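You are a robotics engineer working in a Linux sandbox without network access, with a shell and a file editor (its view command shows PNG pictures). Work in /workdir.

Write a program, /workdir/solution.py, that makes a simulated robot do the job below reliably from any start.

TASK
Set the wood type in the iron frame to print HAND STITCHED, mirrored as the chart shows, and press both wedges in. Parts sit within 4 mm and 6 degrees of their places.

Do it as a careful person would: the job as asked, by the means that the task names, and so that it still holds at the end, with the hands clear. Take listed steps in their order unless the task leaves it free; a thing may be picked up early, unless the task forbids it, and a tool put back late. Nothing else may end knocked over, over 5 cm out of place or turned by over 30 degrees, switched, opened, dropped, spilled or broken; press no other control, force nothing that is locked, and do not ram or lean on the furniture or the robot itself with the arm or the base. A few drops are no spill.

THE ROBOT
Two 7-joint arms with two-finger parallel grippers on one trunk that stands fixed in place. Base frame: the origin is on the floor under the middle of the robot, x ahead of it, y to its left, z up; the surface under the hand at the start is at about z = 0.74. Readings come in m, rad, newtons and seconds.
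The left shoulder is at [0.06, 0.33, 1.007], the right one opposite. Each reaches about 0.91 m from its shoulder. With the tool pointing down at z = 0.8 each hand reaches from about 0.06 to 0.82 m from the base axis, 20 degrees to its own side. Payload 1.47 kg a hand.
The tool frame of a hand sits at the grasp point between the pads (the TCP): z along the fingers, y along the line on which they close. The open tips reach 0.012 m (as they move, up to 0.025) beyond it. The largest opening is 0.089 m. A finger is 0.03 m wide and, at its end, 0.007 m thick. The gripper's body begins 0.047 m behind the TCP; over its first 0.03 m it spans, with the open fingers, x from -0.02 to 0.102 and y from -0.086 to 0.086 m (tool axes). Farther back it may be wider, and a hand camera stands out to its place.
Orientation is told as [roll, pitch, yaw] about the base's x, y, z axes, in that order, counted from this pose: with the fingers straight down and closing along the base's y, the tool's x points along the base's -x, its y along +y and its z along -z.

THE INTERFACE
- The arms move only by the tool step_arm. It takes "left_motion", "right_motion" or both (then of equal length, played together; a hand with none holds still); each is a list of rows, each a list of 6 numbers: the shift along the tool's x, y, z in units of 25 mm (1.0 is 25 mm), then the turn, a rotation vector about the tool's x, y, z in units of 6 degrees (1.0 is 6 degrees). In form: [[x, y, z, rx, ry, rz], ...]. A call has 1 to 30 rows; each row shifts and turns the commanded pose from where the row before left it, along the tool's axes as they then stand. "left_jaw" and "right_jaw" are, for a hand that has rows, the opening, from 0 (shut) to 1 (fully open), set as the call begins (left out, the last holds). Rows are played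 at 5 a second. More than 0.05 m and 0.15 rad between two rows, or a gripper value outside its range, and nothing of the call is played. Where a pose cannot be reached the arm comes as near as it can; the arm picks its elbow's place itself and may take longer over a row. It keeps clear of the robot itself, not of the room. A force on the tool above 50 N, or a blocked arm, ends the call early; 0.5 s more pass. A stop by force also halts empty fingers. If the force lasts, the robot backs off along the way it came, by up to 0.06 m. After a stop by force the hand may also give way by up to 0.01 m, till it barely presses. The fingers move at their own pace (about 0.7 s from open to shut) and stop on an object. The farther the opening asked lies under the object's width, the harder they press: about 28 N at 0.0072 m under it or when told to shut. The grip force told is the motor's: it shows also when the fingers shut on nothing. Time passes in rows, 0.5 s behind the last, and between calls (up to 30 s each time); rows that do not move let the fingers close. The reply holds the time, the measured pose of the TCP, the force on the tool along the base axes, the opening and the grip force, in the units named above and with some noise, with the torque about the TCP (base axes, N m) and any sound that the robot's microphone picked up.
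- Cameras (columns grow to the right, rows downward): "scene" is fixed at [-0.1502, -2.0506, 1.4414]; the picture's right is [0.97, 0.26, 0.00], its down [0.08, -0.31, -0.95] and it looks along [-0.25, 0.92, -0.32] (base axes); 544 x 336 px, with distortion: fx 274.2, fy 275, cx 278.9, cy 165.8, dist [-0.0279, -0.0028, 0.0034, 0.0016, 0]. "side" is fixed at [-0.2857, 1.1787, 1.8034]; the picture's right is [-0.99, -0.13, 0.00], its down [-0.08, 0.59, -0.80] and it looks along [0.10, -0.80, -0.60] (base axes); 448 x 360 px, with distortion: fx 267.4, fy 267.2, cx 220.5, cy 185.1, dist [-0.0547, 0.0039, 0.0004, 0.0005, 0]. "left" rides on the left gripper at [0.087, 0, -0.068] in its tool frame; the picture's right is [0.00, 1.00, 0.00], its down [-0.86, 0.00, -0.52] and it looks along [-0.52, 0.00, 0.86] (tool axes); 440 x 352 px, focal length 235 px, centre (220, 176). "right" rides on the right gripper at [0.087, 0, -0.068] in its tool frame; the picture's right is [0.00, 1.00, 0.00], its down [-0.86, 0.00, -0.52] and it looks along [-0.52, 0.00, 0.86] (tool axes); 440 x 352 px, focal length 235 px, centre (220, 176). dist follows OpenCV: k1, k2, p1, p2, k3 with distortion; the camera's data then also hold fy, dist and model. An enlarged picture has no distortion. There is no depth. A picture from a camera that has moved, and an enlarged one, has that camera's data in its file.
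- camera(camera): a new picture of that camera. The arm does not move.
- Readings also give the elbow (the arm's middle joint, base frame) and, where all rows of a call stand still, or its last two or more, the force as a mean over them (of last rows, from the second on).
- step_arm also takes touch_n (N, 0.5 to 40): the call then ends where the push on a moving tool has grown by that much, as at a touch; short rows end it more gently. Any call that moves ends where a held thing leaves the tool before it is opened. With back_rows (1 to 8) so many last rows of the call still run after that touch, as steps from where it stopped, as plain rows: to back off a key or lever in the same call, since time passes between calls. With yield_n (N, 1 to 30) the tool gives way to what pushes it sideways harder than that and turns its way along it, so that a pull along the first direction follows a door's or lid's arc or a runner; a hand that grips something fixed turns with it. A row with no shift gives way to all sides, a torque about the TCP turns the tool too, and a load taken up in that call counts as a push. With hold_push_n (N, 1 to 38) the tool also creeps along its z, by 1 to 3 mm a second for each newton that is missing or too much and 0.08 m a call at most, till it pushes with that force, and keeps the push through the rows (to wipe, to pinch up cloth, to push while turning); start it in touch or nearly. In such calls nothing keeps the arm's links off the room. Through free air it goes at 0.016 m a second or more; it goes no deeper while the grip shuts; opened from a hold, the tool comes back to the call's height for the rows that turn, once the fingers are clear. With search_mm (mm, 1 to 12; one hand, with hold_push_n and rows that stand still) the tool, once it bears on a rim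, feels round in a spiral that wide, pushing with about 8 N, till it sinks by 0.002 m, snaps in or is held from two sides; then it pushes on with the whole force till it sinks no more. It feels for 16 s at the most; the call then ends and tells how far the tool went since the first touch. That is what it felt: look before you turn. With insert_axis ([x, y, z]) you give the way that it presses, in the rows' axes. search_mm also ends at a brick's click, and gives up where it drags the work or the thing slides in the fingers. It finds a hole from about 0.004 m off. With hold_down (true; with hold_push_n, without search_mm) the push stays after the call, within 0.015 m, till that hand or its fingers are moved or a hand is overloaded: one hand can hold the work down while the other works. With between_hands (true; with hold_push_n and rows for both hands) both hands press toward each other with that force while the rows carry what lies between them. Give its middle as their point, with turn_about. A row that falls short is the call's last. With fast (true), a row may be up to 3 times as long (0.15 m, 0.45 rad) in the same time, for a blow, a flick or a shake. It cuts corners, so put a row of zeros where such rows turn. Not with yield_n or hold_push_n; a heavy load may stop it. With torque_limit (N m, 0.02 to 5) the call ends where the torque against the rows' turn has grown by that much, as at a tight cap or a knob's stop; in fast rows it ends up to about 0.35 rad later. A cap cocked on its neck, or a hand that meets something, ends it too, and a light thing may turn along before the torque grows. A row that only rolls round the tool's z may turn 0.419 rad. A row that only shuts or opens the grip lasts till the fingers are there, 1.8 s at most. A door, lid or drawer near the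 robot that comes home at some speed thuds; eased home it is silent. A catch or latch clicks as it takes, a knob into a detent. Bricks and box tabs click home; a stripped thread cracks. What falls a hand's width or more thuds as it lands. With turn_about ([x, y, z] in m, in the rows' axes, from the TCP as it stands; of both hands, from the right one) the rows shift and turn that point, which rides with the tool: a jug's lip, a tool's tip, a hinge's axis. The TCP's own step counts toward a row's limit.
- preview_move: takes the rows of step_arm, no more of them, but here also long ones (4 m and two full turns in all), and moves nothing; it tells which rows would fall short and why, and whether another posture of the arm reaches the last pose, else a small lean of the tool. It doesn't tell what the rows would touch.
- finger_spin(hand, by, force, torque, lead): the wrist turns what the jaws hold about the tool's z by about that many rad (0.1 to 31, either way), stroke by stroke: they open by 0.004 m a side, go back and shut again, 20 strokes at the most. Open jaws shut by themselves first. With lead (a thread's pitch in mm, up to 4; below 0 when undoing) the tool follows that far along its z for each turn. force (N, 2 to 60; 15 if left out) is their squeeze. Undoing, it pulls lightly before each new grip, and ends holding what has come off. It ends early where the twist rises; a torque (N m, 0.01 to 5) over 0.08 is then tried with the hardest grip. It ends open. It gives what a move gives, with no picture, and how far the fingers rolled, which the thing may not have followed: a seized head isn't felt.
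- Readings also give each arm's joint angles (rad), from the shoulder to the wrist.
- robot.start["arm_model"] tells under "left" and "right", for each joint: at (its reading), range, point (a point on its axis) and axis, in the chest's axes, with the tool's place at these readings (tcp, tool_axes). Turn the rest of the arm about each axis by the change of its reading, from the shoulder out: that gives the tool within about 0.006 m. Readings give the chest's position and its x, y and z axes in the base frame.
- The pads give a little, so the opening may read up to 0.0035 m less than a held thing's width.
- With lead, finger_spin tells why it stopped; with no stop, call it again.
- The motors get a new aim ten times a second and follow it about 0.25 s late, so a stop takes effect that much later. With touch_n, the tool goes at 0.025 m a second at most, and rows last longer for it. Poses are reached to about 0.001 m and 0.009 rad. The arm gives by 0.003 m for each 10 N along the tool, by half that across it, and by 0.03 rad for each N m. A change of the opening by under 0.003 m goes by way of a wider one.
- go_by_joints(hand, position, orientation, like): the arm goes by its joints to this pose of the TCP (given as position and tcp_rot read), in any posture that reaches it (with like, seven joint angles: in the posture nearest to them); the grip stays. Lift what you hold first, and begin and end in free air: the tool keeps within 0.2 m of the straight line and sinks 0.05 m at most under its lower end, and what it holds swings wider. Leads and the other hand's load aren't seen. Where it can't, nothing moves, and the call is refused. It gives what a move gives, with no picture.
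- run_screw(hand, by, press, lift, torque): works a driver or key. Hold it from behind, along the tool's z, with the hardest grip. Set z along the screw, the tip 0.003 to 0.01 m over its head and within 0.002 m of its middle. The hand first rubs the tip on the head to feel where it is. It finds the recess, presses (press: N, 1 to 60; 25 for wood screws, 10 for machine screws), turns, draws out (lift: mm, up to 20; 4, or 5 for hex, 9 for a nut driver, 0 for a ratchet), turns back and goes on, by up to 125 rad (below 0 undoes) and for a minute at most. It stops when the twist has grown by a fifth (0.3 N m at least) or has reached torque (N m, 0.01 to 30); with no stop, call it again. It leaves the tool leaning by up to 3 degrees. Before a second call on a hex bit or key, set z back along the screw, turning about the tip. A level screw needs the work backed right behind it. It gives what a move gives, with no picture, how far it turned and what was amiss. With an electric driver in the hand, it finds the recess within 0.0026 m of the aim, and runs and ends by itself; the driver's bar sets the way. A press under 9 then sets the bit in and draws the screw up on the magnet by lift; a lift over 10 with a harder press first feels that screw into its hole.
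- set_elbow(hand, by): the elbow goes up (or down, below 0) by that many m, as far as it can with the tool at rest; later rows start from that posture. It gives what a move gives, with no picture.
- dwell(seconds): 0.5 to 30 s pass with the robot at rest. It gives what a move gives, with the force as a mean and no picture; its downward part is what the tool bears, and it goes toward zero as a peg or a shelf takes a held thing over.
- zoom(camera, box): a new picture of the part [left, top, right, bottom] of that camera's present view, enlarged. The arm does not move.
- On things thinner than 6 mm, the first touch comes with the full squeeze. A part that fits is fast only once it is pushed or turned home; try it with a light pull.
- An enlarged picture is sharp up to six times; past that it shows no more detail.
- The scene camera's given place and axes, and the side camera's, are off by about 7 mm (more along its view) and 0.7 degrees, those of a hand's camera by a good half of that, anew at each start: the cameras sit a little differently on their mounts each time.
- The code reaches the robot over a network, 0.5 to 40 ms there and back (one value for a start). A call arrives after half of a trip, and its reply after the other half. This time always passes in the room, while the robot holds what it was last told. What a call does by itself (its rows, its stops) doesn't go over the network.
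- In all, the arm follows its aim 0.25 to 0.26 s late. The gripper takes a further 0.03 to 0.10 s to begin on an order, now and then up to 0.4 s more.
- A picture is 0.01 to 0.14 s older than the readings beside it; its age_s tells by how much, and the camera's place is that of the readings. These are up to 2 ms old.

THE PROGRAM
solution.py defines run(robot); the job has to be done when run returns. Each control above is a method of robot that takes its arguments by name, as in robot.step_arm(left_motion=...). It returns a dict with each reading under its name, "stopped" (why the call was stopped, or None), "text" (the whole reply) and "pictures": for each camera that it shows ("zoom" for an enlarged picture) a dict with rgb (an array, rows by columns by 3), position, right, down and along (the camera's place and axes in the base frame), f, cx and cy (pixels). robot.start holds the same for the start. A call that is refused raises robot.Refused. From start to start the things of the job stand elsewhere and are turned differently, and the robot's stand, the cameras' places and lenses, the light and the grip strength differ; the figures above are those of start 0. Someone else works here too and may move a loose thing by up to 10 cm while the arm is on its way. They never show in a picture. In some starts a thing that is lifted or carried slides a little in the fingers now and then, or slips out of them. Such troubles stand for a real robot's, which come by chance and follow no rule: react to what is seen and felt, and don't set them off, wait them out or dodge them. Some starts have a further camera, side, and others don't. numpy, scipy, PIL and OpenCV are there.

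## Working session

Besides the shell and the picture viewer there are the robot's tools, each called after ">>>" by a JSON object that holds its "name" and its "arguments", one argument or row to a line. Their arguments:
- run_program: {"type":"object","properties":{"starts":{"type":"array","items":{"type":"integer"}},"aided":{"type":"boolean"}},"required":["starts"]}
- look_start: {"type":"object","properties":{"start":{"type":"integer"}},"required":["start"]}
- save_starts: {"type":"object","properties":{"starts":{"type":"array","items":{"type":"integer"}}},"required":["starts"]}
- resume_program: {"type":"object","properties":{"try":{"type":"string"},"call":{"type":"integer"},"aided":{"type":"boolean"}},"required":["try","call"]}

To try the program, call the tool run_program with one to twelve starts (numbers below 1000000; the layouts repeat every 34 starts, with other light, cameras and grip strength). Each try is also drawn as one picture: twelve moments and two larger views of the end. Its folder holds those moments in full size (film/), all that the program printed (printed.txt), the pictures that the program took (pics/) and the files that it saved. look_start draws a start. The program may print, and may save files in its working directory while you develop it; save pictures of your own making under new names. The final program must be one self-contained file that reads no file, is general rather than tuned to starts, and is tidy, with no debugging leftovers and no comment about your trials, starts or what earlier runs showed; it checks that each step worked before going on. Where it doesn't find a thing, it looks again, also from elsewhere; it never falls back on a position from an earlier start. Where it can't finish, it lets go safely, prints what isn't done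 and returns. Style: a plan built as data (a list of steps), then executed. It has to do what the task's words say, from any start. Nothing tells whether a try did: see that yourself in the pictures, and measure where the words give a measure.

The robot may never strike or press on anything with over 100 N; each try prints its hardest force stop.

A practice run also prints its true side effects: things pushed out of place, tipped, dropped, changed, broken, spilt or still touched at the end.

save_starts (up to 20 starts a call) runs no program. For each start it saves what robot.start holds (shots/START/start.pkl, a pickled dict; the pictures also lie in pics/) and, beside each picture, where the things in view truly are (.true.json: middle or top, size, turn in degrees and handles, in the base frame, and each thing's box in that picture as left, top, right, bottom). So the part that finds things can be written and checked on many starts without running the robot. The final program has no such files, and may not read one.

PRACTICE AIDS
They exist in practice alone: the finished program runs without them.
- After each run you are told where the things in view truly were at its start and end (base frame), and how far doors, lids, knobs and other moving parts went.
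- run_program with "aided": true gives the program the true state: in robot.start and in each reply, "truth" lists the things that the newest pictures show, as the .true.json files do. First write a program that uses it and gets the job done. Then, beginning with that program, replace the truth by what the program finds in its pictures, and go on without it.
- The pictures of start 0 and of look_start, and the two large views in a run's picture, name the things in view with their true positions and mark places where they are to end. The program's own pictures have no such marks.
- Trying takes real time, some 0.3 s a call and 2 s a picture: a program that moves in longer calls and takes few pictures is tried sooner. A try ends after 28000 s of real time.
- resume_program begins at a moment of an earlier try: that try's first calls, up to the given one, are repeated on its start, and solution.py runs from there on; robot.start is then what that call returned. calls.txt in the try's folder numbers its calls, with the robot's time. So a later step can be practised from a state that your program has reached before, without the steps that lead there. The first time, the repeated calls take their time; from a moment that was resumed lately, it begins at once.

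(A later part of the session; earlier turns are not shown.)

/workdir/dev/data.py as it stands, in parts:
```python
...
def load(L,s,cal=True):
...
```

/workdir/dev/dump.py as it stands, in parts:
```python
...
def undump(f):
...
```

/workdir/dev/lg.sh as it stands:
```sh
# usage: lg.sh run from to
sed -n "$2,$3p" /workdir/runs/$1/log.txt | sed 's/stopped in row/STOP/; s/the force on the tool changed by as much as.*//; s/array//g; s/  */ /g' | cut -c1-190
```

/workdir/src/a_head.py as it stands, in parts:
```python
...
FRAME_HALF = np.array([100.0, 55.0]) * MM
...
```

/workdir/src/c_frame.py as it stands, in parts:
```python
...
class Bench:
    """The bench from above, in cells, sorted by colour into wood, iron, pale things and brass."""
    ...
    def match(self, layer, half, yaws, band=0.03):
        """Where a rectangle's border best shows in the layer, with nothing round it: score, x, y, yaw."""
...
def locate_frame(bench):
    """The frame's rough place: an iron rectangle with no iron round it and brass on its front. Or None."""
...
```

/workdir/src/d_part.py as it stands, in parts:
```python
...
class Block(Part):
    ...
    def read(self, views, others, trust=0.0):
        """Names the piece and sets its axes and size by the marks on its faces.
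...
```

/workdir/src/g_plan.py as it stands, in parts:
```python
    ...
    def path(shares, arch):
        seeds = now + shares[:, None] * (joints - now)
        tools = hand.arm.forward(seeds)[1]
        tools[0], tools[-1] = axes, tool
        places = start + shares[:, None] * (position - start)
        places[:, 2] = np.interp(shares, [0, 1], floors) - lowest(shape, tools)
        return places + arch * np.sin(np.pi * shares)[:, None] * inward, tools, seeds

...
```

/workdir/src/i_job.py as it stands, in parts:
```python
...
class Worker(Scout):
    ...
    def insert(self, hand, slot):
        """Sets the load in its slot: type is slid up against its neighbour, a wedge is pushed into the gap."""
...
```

View /workdir/v/a.png

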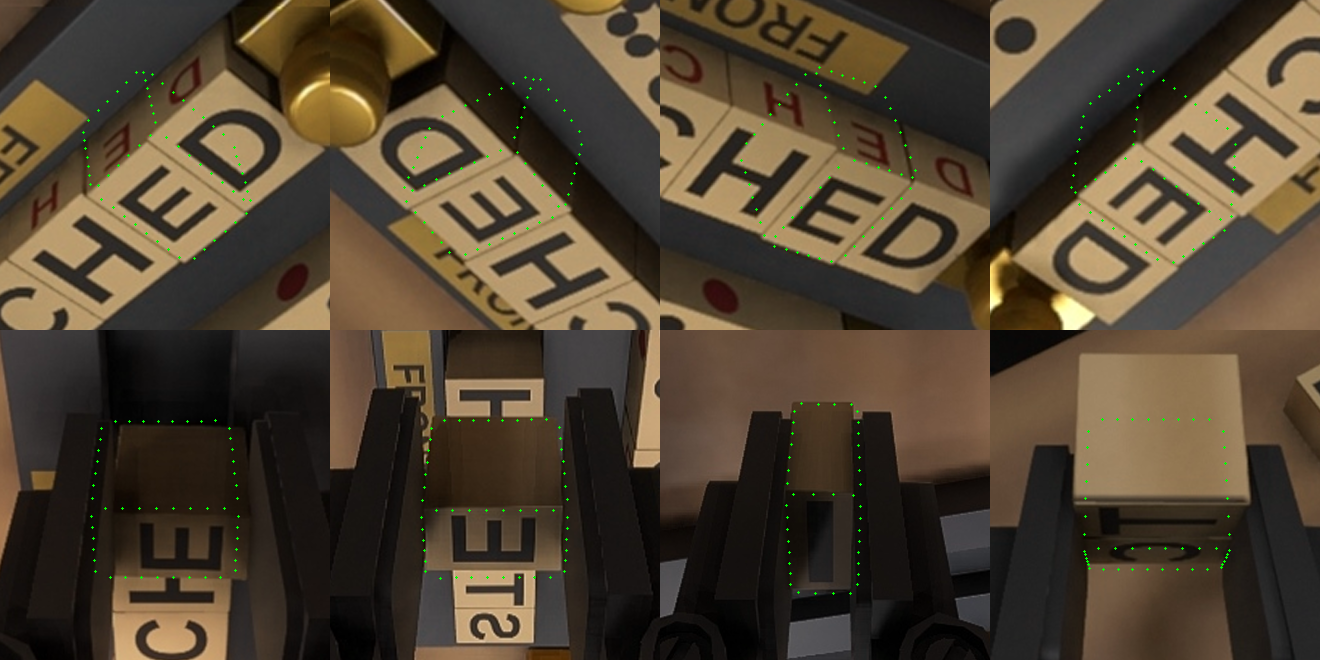

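```bash
cd /workdir && cat > dev/ins.py <<'EOF'
import sys,re,glob
import numpy as np
for f in sorted(glob.glob('/workdir/runs/%s*/log.txt'%sys.argv[1])):
    print(f.split('/')[-2]); cur=None
    for l in open(f):
        m=re.search(r'insert (\w+) (\w+)',l)
        if m: cur=[m.group(1)[0],m.group(2).ljust(5)]; 
        if cur is None: continue
        m=re.search(r"held \('shift', '\[(.*?)\]', 'turn', array\(\[(.*?)\]",l)
        if m: cur.append('h(%s,%s,%.0f)'%(*m.group(1).split()[1:],float(m.group(2).split(',')[1])))
        if 'held None' in l: cur.append('hNone')
        m=re.search(r"move \d+ \{(.*?)\} \[(.*?)\] F \[.*?\] (stopped)?",l)
        if m:
            x,y,z=map(float,m.group(2).split()); k={"'touch_n': 5":'a',"'touch_n': 4":'D',"'touch_n': 3":'s',"'touch_n': 9":'p'}.get(m.group(1),'SEARCH')
            cur.append('%s%s(%+.1f,%.1f)'%(k,'!'*bool(m.group(3)),y-np.sign(y)*24,z))
        if 'snap' in l: cur.append('snap')
        if 'confirm' in l or 'SETBACK' in l:
            m=re.search(r'cr([\d.]+).*local \[(.*?)\]',l); print('  ',*cur,'=>',m.groups() if m else l.split('SETBACK')[-1].strip()[:30]); cur=None
EOF
python dev/ins.py 014 | cut -c1-260
```

```text
014_start0
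   r H     a(+0.5,14.7) h(-0.2,0.2,-0) D(-0.1,3.2) s(-0.6,3.0) => ('1.21', '67.3 23.7  1.5')
014_start3
   l H     a(-0.1,14.0) h(0.1,-0.4,0) D!(-0.6,11.9) a(+0.4,12.8) h(-0.5,0.3,-0) a(-1.0,15.6) a(+0.5,13.5) a(-0.5,13.8) D(+0.2,2.0) s(+1.0,2.1) => ('1.09', '67.4 25.   1.5')
   l A     a(-0.5,12.8) h(-0.2,-0.8,-2) D!(-0.4,11.0) a(-0.6,14.5) h(-0.,1.3,1) a(-0.1,13.8) D(+0.6,3.5) s!(+0.3,2.2) => ('0.95', '46.9 24.1  1.5')
   r N     a(+1.3,16.5) h(-0.1,-0.2,-0) a(-0.4,13.0) D(-0.3,1.9) s(+0.5,2.4) => ('0.95', '26.7 24.5  1.5')
   l D     a(+0.5,14.9) h(-0.,-0.9,-9) a(+0.6,14.1) a(-0.2,12.6) D(+0.9,3.2) s!(-0.1,2.0) => ('1.07', ' 6.4 23.6  1.5')
   r sprig a(-1.7,15.8) h(-0.2,-0.2,0) a(-0.1,14.0) D(+0.3,3.4) s(+0.4,2.2) => ('1.00', '-30.8  24.4   1.5')
   r S     a(-0.3,13.0) h(-0.2,1.5,0) D(+0.4,1.9) s(+0.4,2.0) => ('1.13', ' 69.1 -24.5   1.5')
   r T     a!(+1.7,12.2) h(0.1,-4.7,-13) a!(+1.2,17.0) a!(+2.0,17.7) a!(+1.8,17.7) D!(+2.1,17.7) a(-0.8,14.0) h(-0.1,4.4,9) a(+0.7,13.8) a(-1.0,13.8) a(+0.1,13.7) D(+0.1,2.6) s(+0.4,2.7) => ('1.09', ' 52.  -23.6   1.5')
   r I     a(-2.5,15.8) h(-0.2,-0.6,-0) a(+0.0,14.7) D!(-1.1,1.9) s(-0.1,2.7) => ('0.96', ' 37.3 -23.6   1.5')
   r T     a(-3.6,12.2) h(0.,-0.3,0) a(-0.2,14.1) D(+0.0,3.1) s(+0.0,2.2) => ('0.99', ' 23.3 -24.2   1.5')
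   l C     a(-0.6,13.9) h(0.2,0.5,-1) a(-1.0,13.9) a(-0.8,14.2) a(-1.0,14.2) D!(-0.8,6.3) s!(-0.9,6.3) => ('1.12', '  5.6 -23.6   1.5')
   l H     a(+0.2,14.6) h(-0.2,-0.6,-11) a(-0.5,13.1) D(+0.5,4.3) s(+0.6,1.3) => ('1.00', '-14.4 -23.5   1.5')
   l E     a(-1.0,13.5) h(0.4,-2.7,-1) a(+0.8,14.5) a(+0.8,14.8) a(-0.1,14.7) D!(-0.6,14.7) a(-0.1,14.6) hNone D!(+0.5,14.6) a(-0.4,14.8) h(0.2,0.1,-0) D!(-0.4,14.7) a(+0.7,14.8) hNone a(-0.4,14.6) a(-0.4,14.6) D!(-0.6,14.6) => E (place 7 from the right in t
   r E     a(+0.5,14.6) h(0.,-0.6,-1) a(-0.1,15.7) D!(-0.1,1.3) s(-0.3,1.7) => ('1.08', '-33.1 -24.5   1.5')
   l D     a(-0.4,15.0) h(0.,0.3,-0) D(-0.1,2.1) s(+0.3,2.3) => ('0.93', '-50.2 -23.8   1.5')
   r wedge a(-1.8,20.4) h(0.3,-0.4,-2) a(+0.5,18.7) a(-0.5,19.5) a(+0.0,19.9) D(+0.2,9.5) p!(+0.2,8.1) snap => ('0.66', '-70.1  23.9   7. ')
   r wedge a(-1.2,17.9) h(0.,0.2,0) a(-0.1,19.9) D!(-0.1,8.9) p!(-0.2,7.7) snap => ('0.77', '-70.2 -24.2   7. ')
014_start7
   l H     a(-0.8,15.6) h(-1.,0.3,-0) a(+0.7,13.9) a(-0.3,13.9) a(-0.3,13.7) D!(+0.5,10.3) a(-0.7,13.0) h(-0.2,-0.2,-0) a(+0.3,15.2) D!(+0.0,10.6) SEARCH!(-2.2,0.4) s!(-1.9,0.4) => ('1.09', '62.4 24.1  1.5')
   l H     a(-1.2,13.8) h(1.2,-0.4,-0) a(+0.1,14.5) D(+0.5,2.5) s(+0.9,2.0) => ('1.10', '67.2 24.1  1.5')
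   l A     a(-0.2,14.8) h(-0.2,0.6,1) D(+0.0,2.3) s(-0.2,2.8) => ('1.13', '46.2 24.2  1.5')
   r N     a(-0.2,13.7) h(-0.2,-0.4,0) D(-0.1,2.9) s(-0.1,2.4) => ('1.15', '27.  23.5  1.5')
   l D     a(-0.2,13.1) h(0.2,0.4,1) D(+0.4,2.8) s(+0.0,1.7) => ('1.12', ' 7.7 23.9  1.5')
   r sprig a(+0.7,13.6) h(0.3,-0.3,-0) a(-0.5,15.0) a(+1.0,13.7) a(-0.4,13.8) D(-0.2,2.8) s(-0.2,2.5) => ('0.99', '-31.7  23.4   1.5')
   r S     a(+0.5,13.5) h(0.5,0.,1) D(+0.4,3.4) s(+0.6,2.5) => ('1.02', ' 69.4 -24.7   1.5')
   r T     a(-0.3,13.8) h(0.,0.1,-1) D(-0.1,2.3) s(+0.0,2.6) => ('0.96', ' 52.  -23.9   1.5')
   r I     a(+0.5,13.7) h(-0.1,-0.4,1) a(-0.2,14.4) a(+0.1,13.7) D(+0.0,2.3) s(-0.1,2.8) => ('1.01', ' 38.5 -24.1   1.5')
   r T     a(+0.1,13.5) h(-0.2,-0.7,1) D(-0.1,3.0) s!(-0.2,3.8) => ('1.11', ' 23.2 -24.4   1.5')
   r C     a(-0.8,13.1) h(0.3,-0.5,-0) D(+0.5,2.9) s(+0.1,2.4) => ('0.98', '  5.1 -24.    1.5')
   l H     a(-0.6,13.9) h(0.1,0.1,1) a(+0.5,13.6) a(-0.7,13.7) a(+0.4,14.6) D(-0.3,2.2) s(-0.1,3.1) => ('1.17', '-14.1 -24.4   1.5')
   l E     a(-0.5,13.5) h(0.1,-0.5,0) D(-0.3,2.7) s(+0.6,2.7) => ('1.15', '-33.8 -23.6   1.5')
   l D     a(+0.1,14.5) h(-0.1,0.7,1) a(-0.1,14.2) D(+0.2,2.4) s(+0.2,2.7) => ('1.20', '-50.9 -24.3   1.5')
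   l wedge a(-0.6,19.2) h(-0.4,0.5,3) a(+0.0,19.8) D!(+0.1,10.1) p!(-0.2,8.9) snap => ('0.77', '-70.2  23.9   7. ')
   r wedge a(-0.1,20.2) h(0.2,-0.5,-6) D!(+0.2,10.3) p(+0.4,9.7) => ('0.64', '-68.4 -23.9   7. ')
   l E     a(+1.6,12.8) h(0.1,0.2,0) a(-0.5,15.2) a(+0.6,13.6) a(-0.4,13.6) D(+0.4,3.2) s(-0.1,1.7) => ('1.09', '-32.4 -24.3   1.5')
   l D     a(+1.0,14.4) h(-0.1,0.3,1) a(-0.2,14.5) D(-0.1,1.8) s(+0.2,3.2) => ('1.13', '-50.2 -24.1   1.5')
   l wedge a(+0.6,21.3) h(-0.2,-1.8,-6) a(+0.0,19.5) D(+0.2,9.6) p!(+0.3,9.5) => ('0.75', '-67.2 -23.4   7. ')
   l I     a(-0.7,13.1) h(0.3,0.3,1) a(+0.8,14.6) a(-0.2,13.3) D(-0.4,3.2) s(-0.5,2.0) => ('1.15', ' 37.6 -24.5   1.5')
014_start9
   l H     a(-0.8,13.2) h(0.6,0.,-0) a(-0.6,14.4) a(-0.7,14.2) a(+0.4,13.0) D(-0.2,2.9) s!(+0.1,2.9) => ('1.17', '67.4 23.4  1.5')
   l A     a(+0.3,16.0) h(0.2,-0.9,-3) a(-1.0,15.1) a(+0.2,13.7) D!(+0.0,13.6) a(+1.4,14.5) h(0.2,0.2,0) a(+0.0,13.6) D!(-0.1,4.2) s!(-0.2,4.2) => ('1.20', '45.7 24.5  1.5')
   l N     a!(+0.6,25.7) => N (place 3 from the right in t
   l N     a(+0.1,14.4) h(0.2,0.2,0) a(+0.0,12.9) D!(-0.8,9.8) a(-0.3,15.0) h(0.3,0.1,0) a(+0.6,13.8) a(-0.6,14.1) a(+0.7,13.9) D(-0.1,2.4) s(-0.1,1.8) => ('1.05', '26.7 24.3  1.5')
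   r D     a(-0.9,14.5) h(0.2,-0.2,0) a(-0.6,13.8) a(+0.4,15.0) D!(+0.3,11.5) a(+0.0,13.1) h(0.2,0.4,-0) D(+0.3,3.5) s(+0.4,2.2) => ('1.11', ' 7.9 24.1  1.5')
   l sprig a(+0.5,15.5) h(-0.1,0.1,-0) a(+0.2,13.1) D!(-0.5,3.6) s!(+0.1,3.3) => ('1.19', '-31.   24.4   1.5')
   r S     a(+2.5,14.1) h(-0.6,-0.4,1) a(-0.1,13.5) D(+0.2,3.0) s(+0.0,2.6) => ('1.08', ' 67.5 -24.7   1.5')
   r T     a(+0.4,15.5) h(-0.4,0.1,2) D(-0.3,2.8) s!(-0.3,2.7) => ('0.98', ' 46.9 -24.2   1.5')
   r T     a(+1.7,15.0) h(0.,-0.4,-1) a(-0.8,14.4) a(-0.5,14.6) a(+0.8,13.0) D!(+0.6,10.7) a(+0.7,14.3) h(-0.4,-0.5,0) a(-0.1,14.5) D(-0.4,3.4) s(-0.6,2.3) => ('1.13', ' 50.6 -23.9   1.5')
   r I     a(+0.2,13.5) h(-0.2,-0.3,-0) D(+0.2,4.6) s(-0.7,2.1) => ('0.90', ' 37.5 -24.3   1.5')
   l T     a(+1.7,13.7) h(0.1,-0.4,1) a(-0.4,14.8) D!(+0.2,4.3) s!(+0.3,4.3) => ('1.14', ' 22.  -23.5   1.5')
   l C     a(+0.5,18.0) => C (place 5 from the right in t
   r C     a(-2.2,12.1) h(0.2,-0.1,-0) a(-0.2,14.5) D!(+0.4,10.6) a(+0.8,14.5) h(0.2,0.,0) a(-0.5,13.3) a(+0.4,13.2) a(+0.3,14.3) D(+0.0,3.2) s(+0.4,3.3) => ('1.05', '  5.8 -23.5   1.5')
   l H     a(-0.6,12.9) h(0.,0.7,2) a(+0.9,14.6) a(-1.4,14.5) a(+0.3,13.5) D!(-0.1,11.4) a(+0.7,15.1) h(0.2,-0.,-1) a(+0.7,13.5) a(-1.3,13.1) a(-0.5,14.0) D(+0.2,3.4) s(-0.2,2.6) => ('1.12', '-14.  -23.5   1.5')
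   l E     a!(-2.1,27.1) => E (place 7 from the right in t
   r E     a(-0.2,15.1) h(0.1,-0.5,-1) a(+0.5,13.3) D(-0.1,2.0) s(-1.0,3.5) => ('1.06', '-32.8 -24.3   1.5')
   l D     a!(+0.6,13.4) h(0.4,0.7,1) a(-0.2,13.7) D!(+0.2,11.9) a(+0.0,14.0) h(0.2,0.4,-0) D!(+0.2,11.4) SEARCH!(-0.1,2.1) s(+0.0,2.2) => ('1.10', '-50.1 -23.5   1.5')
   l wedge a(-1.3,19.8) h(-0.6,-1.7,-8) a(+1.0,19.1) a(+0.4,19.7) D!(-0.1,13.7) a(+0.4,19.2) h(-0.4,-1.6,-9) a(+0.8,21.2) a(+0.8,18.5) a(-0.2,20.1) D!(-0.1,14.1) SEARCH!(-1.8,10.9) p!(-0.7,10.9) => ('0.69', '-72.5  24.6   7. ')
```

```bash
cd /workdir && cat > dev/ed.py <<'EOF'
def sub(f,a,b):
    f='/workdir/'+f; s=open(f).read(); assert s.count(a)==1,(f,a,s.count(a)); open(f,'w').write(s.replace(a,b))
def between(f,a,b,new):
    f='/workdir/'+f; s=open(f).read(); assert s.count(a)==1,(f,a,s.count(a)); i=s.index(a); j=s.index(b,i+1) if b else len(s); open(f,'w').write(s[:i]+new+s[j:])
EOF
cat > /tmp/t.py <<'EOF'
import sys; sys.path.insert(0,'dev')
from dump import *
for f in sorted(glob.glob('runs/014_start[37]/d*stock*')):
    D_=pickle.load(open(f,'rb'))
    if len(D_['views'])<10: continue
    job,sc,views=undump(f)
    b=Bench(views[:16],.757)
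    print(f,sc.frame.values*[1e3,1e3,57.3],[h.mount*1e3 for h in job.hands])
    for band in (.06,.02,.012):
        s,x,y,yaw=b.match(b.iron,FRAME_HALF,range(0,180,4),band=band); print('   ',band,'%.2f %.0f %.0f %.0f'%(s,x*1e3,y*1e3,np.degrees(yaw)))
    print('   ',locate_frame(b).values*[1e3,1e3,57.3])
    cv2.imwrite('v/%s.png'%f.replace('/','_')[5:-4],(np.stack([b.iron+b.pale*.7,b.pale+b.brass+b.wood*.3,b.brass+b.wood*.5],-1).clip(0,1)*255).astype(np.uint8)[::-1,::-1])
EOF
python /tmp/t.py; sh dev/lg.sh 014_start3 200 232
```

```text
runs/014_start3/d01_stock.pkl [ 538.67 -102.98   13.09] [array([-2.55, -0.18,  3.34, -0.04,  1.6 , -3.28, -0.73, -0.53,  0.55]), array([ 2.58,  0.75,  9.09, -1.3 ,  3.08, -6.35,  0.75,  0.5 ,  0.49])]
    0.06 0.84 540 -105 12
    0.02 0.78 540 -105 12
    0.012 0.77 540 -105 12
    [ 540. -105.   12.]
runs/014_start3/d31_stock.pkl [ 538.64 -102.84   13.05] [array([-2.51, -0.12,  3.21, -0.04,  1.08, -2.81, -0.62, -0.44,  0.56]), array([ 2.81,  1.21,  8.4 , -0.36,  1.68, -5.69,  0.66,  0.4 , -0.03])]
    0.06 0.81 540 -105 12
    0.02 0.74 540 -105 12
    0.012 0.75 540 -105 12
    [ 540. -105.   12.]
runs/014_start7/d01_stock.pkl [605.19  30.78 269.98] [array([-4.96, -1.69, -3.67, -7.38, -3.54, -2.01, -0.22, -0.85,  1.12]), array([-3.13,  0.52,  9.48, -0.41,  6.8 ,  2.24,  0.21,  0.84, -0.03])]
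    0.06 0.91 605 32 88
    0.02 0.85 605 32 88
    0.012 0.83 605 32 88
    [605.    32.5  268.02]
runs/014_start7/d08_stock.pkl [605.12  30.76 270.  ] [array([-4.67, -0.38, -4.88, -4.51, -4.12, -3.03, -0.16, -0.73,  0.02]), array([-3.04,  0.57,  9.25, -0.09,  6.56,  1.79,  0.17,  0.69, -0.01])]
    0.06 0.51 603 32 88
    0.02 0.70 605 30 88
    0.012 0.79 603 30 92
    [602.5   32.5  268.02]
 713.5 #664 stock cpu 0.4 0 puzzles CDDEHHIKLNRSTTsww
 713.5 #664 <T +x t0 [426.5 -40.9 749. ] yaw20 cr1.04 ld93>
 713.5 #664 dumped d29_stock.pkl
 713.5 #664 STEP FAILED
 713.5 #664 STEP look over the bench
 713.5 #664 survey
 767.4 #863 frame [ 0.06 -10.81 -3.51] share 0.04
 767.4 #863 SETBACK the frame is not seen clearly
 767.4 #863 dumped d30_setback.pkl
 767.4 #863 survey
 853.1 #1110 frame [-1.91 -2.49 1.05] share 0.91
 853.1 #1110 stock cpu 15.4 35 puzzles ACDDEHHIKLNRSTTsww
 853.1 #1110 <C +z t0 [616.1 27.7 752.4] yaw-165 cr0.89 ld66>
 853.1 #1110 <S +z t0 [ 668.1 -180.5 752.2] yaw45 cr0.88 ld51>
 853.1 #1110 <H +z t0 [706.5 76.3 752. ] yaw-131 cr0.99 ld65>
 853.1 #1110 <E +z t0 [611.1 185. 768.3] yaw-143 cr0.97 ld49>
 853.1 #1110 <N +z t0 [ 715.9 -383.4 752. ] yaw19 cr0.98 ld65>
 853.1 #1110 <T +x t0 [426.5 -40.6 749.2] yaw20 cr0.75 ld81>
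 853.1 #1110 <K +z t0 [466.3 148.2 768.3] yaw-90 cr1.11 ld92>
 853.1 #1110 <T +z t0 [ 504.4 -297.1 768.1] yaw15 cr0.88 ld73>
 853.1 #1110 <sprig -y t0 [ 428.5 -190.6 752.4] yaw-150 cr1.00 ld439>
 853.1 #1110 <D +z t0 [435.6 295.7 768.6] yaw-113 cr1.10 ld58>
 853.1 #1110 <L +z t0 [ 620.2 -286.7 768.2] yaw-87 cr0.83 ld79>
 853.1 #1110 <R +z t0 [ 626.3 -426.3 767.5] yaw-87 cr0.96 ld51>
 853.1 #1110 <wedge +z t0 [ 411.7 -397.3 773.1] yaw150 cr0.67 ld0>
 853.1 #1110 <D +z t0 [712.3 320.8 753. ] yaw-91 cr0.92 ld31>
 853.1 #1110 <I +z t0 [509. 25.9 752.4] yaw0 cr0.98 ld50>
 853.1 #1110 <wedge +z t0 [ 526.1 -395.6 773.2] yaw-0 cr0.63 ld0>
 853.1 #1110 <H +z t0 [598.9 -63.9 759.2] yaw13 cr1.05 ld62>
 853.1 #1110 <A +z t0 [552.3 299.2 768.7] yaw-78 cr0.98 ld98>
 853.1 #1110 mounts [-2.51 -0.12 3.21 -0.04 1.08 -2.81 -0.62 -0.44 0.56] [ 2.81 1.21 8.4 -0.36 1.68 -5.69 0.66 0.4 -0.03] frame [ 538.64 -102.84 13.05] chart True 2
 853.1 #1110 dumped d31_stock.pkl
 853.1 #1110 STEP read the unclear pieces
```

```bash
cd /workdir && ls && wc -l src/*.py dev/*.py
```

```text
data
dev
pics
runs
shots
solution.py
src
start0
v
   174 src/a_head.py
   149 src/b_view.py
   155 src/c_frame.py
   211 src/d_part.py
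   147 src/e_find.py
   154 src/e_gwedge.py
   121 src/e_scene.py
   169 src/f_hand.py
   318 src/g_plan.py
   165 src/h_bench.py
   322 src/i_job.py
    49 dev/base.py
    57 dev/cal0.py
    13 dev/chroma.py
    39 dev/data.py
    35 dev/dump.py
    16 dev/e1.py
    30 dev/e2.py
    38 dev/e3.py
    32 dev/e4.py
     4 dev/ed.py
    18 dev/ins.py
    58 dev/kin.py
    11 dev/lst.py
    19 dev/lst2.py
    13 dev/mkscene.py
     4 dev/mm.py
    15 dev/mont.py
    85 dev/p1.py
    30 dev/p2.py
    25 dev/p3.py
    44 dev/p4.py
    18 dev/p5.py
    17 dev/t_cal.py
    21 dev/t_find.py
    28 dev/t_glyph.py
    19 dev/t_held.py
    44 dev/t_plan.py
    22 dev/t_wedge.py
   118 dev/trace.py
  3007 total
```

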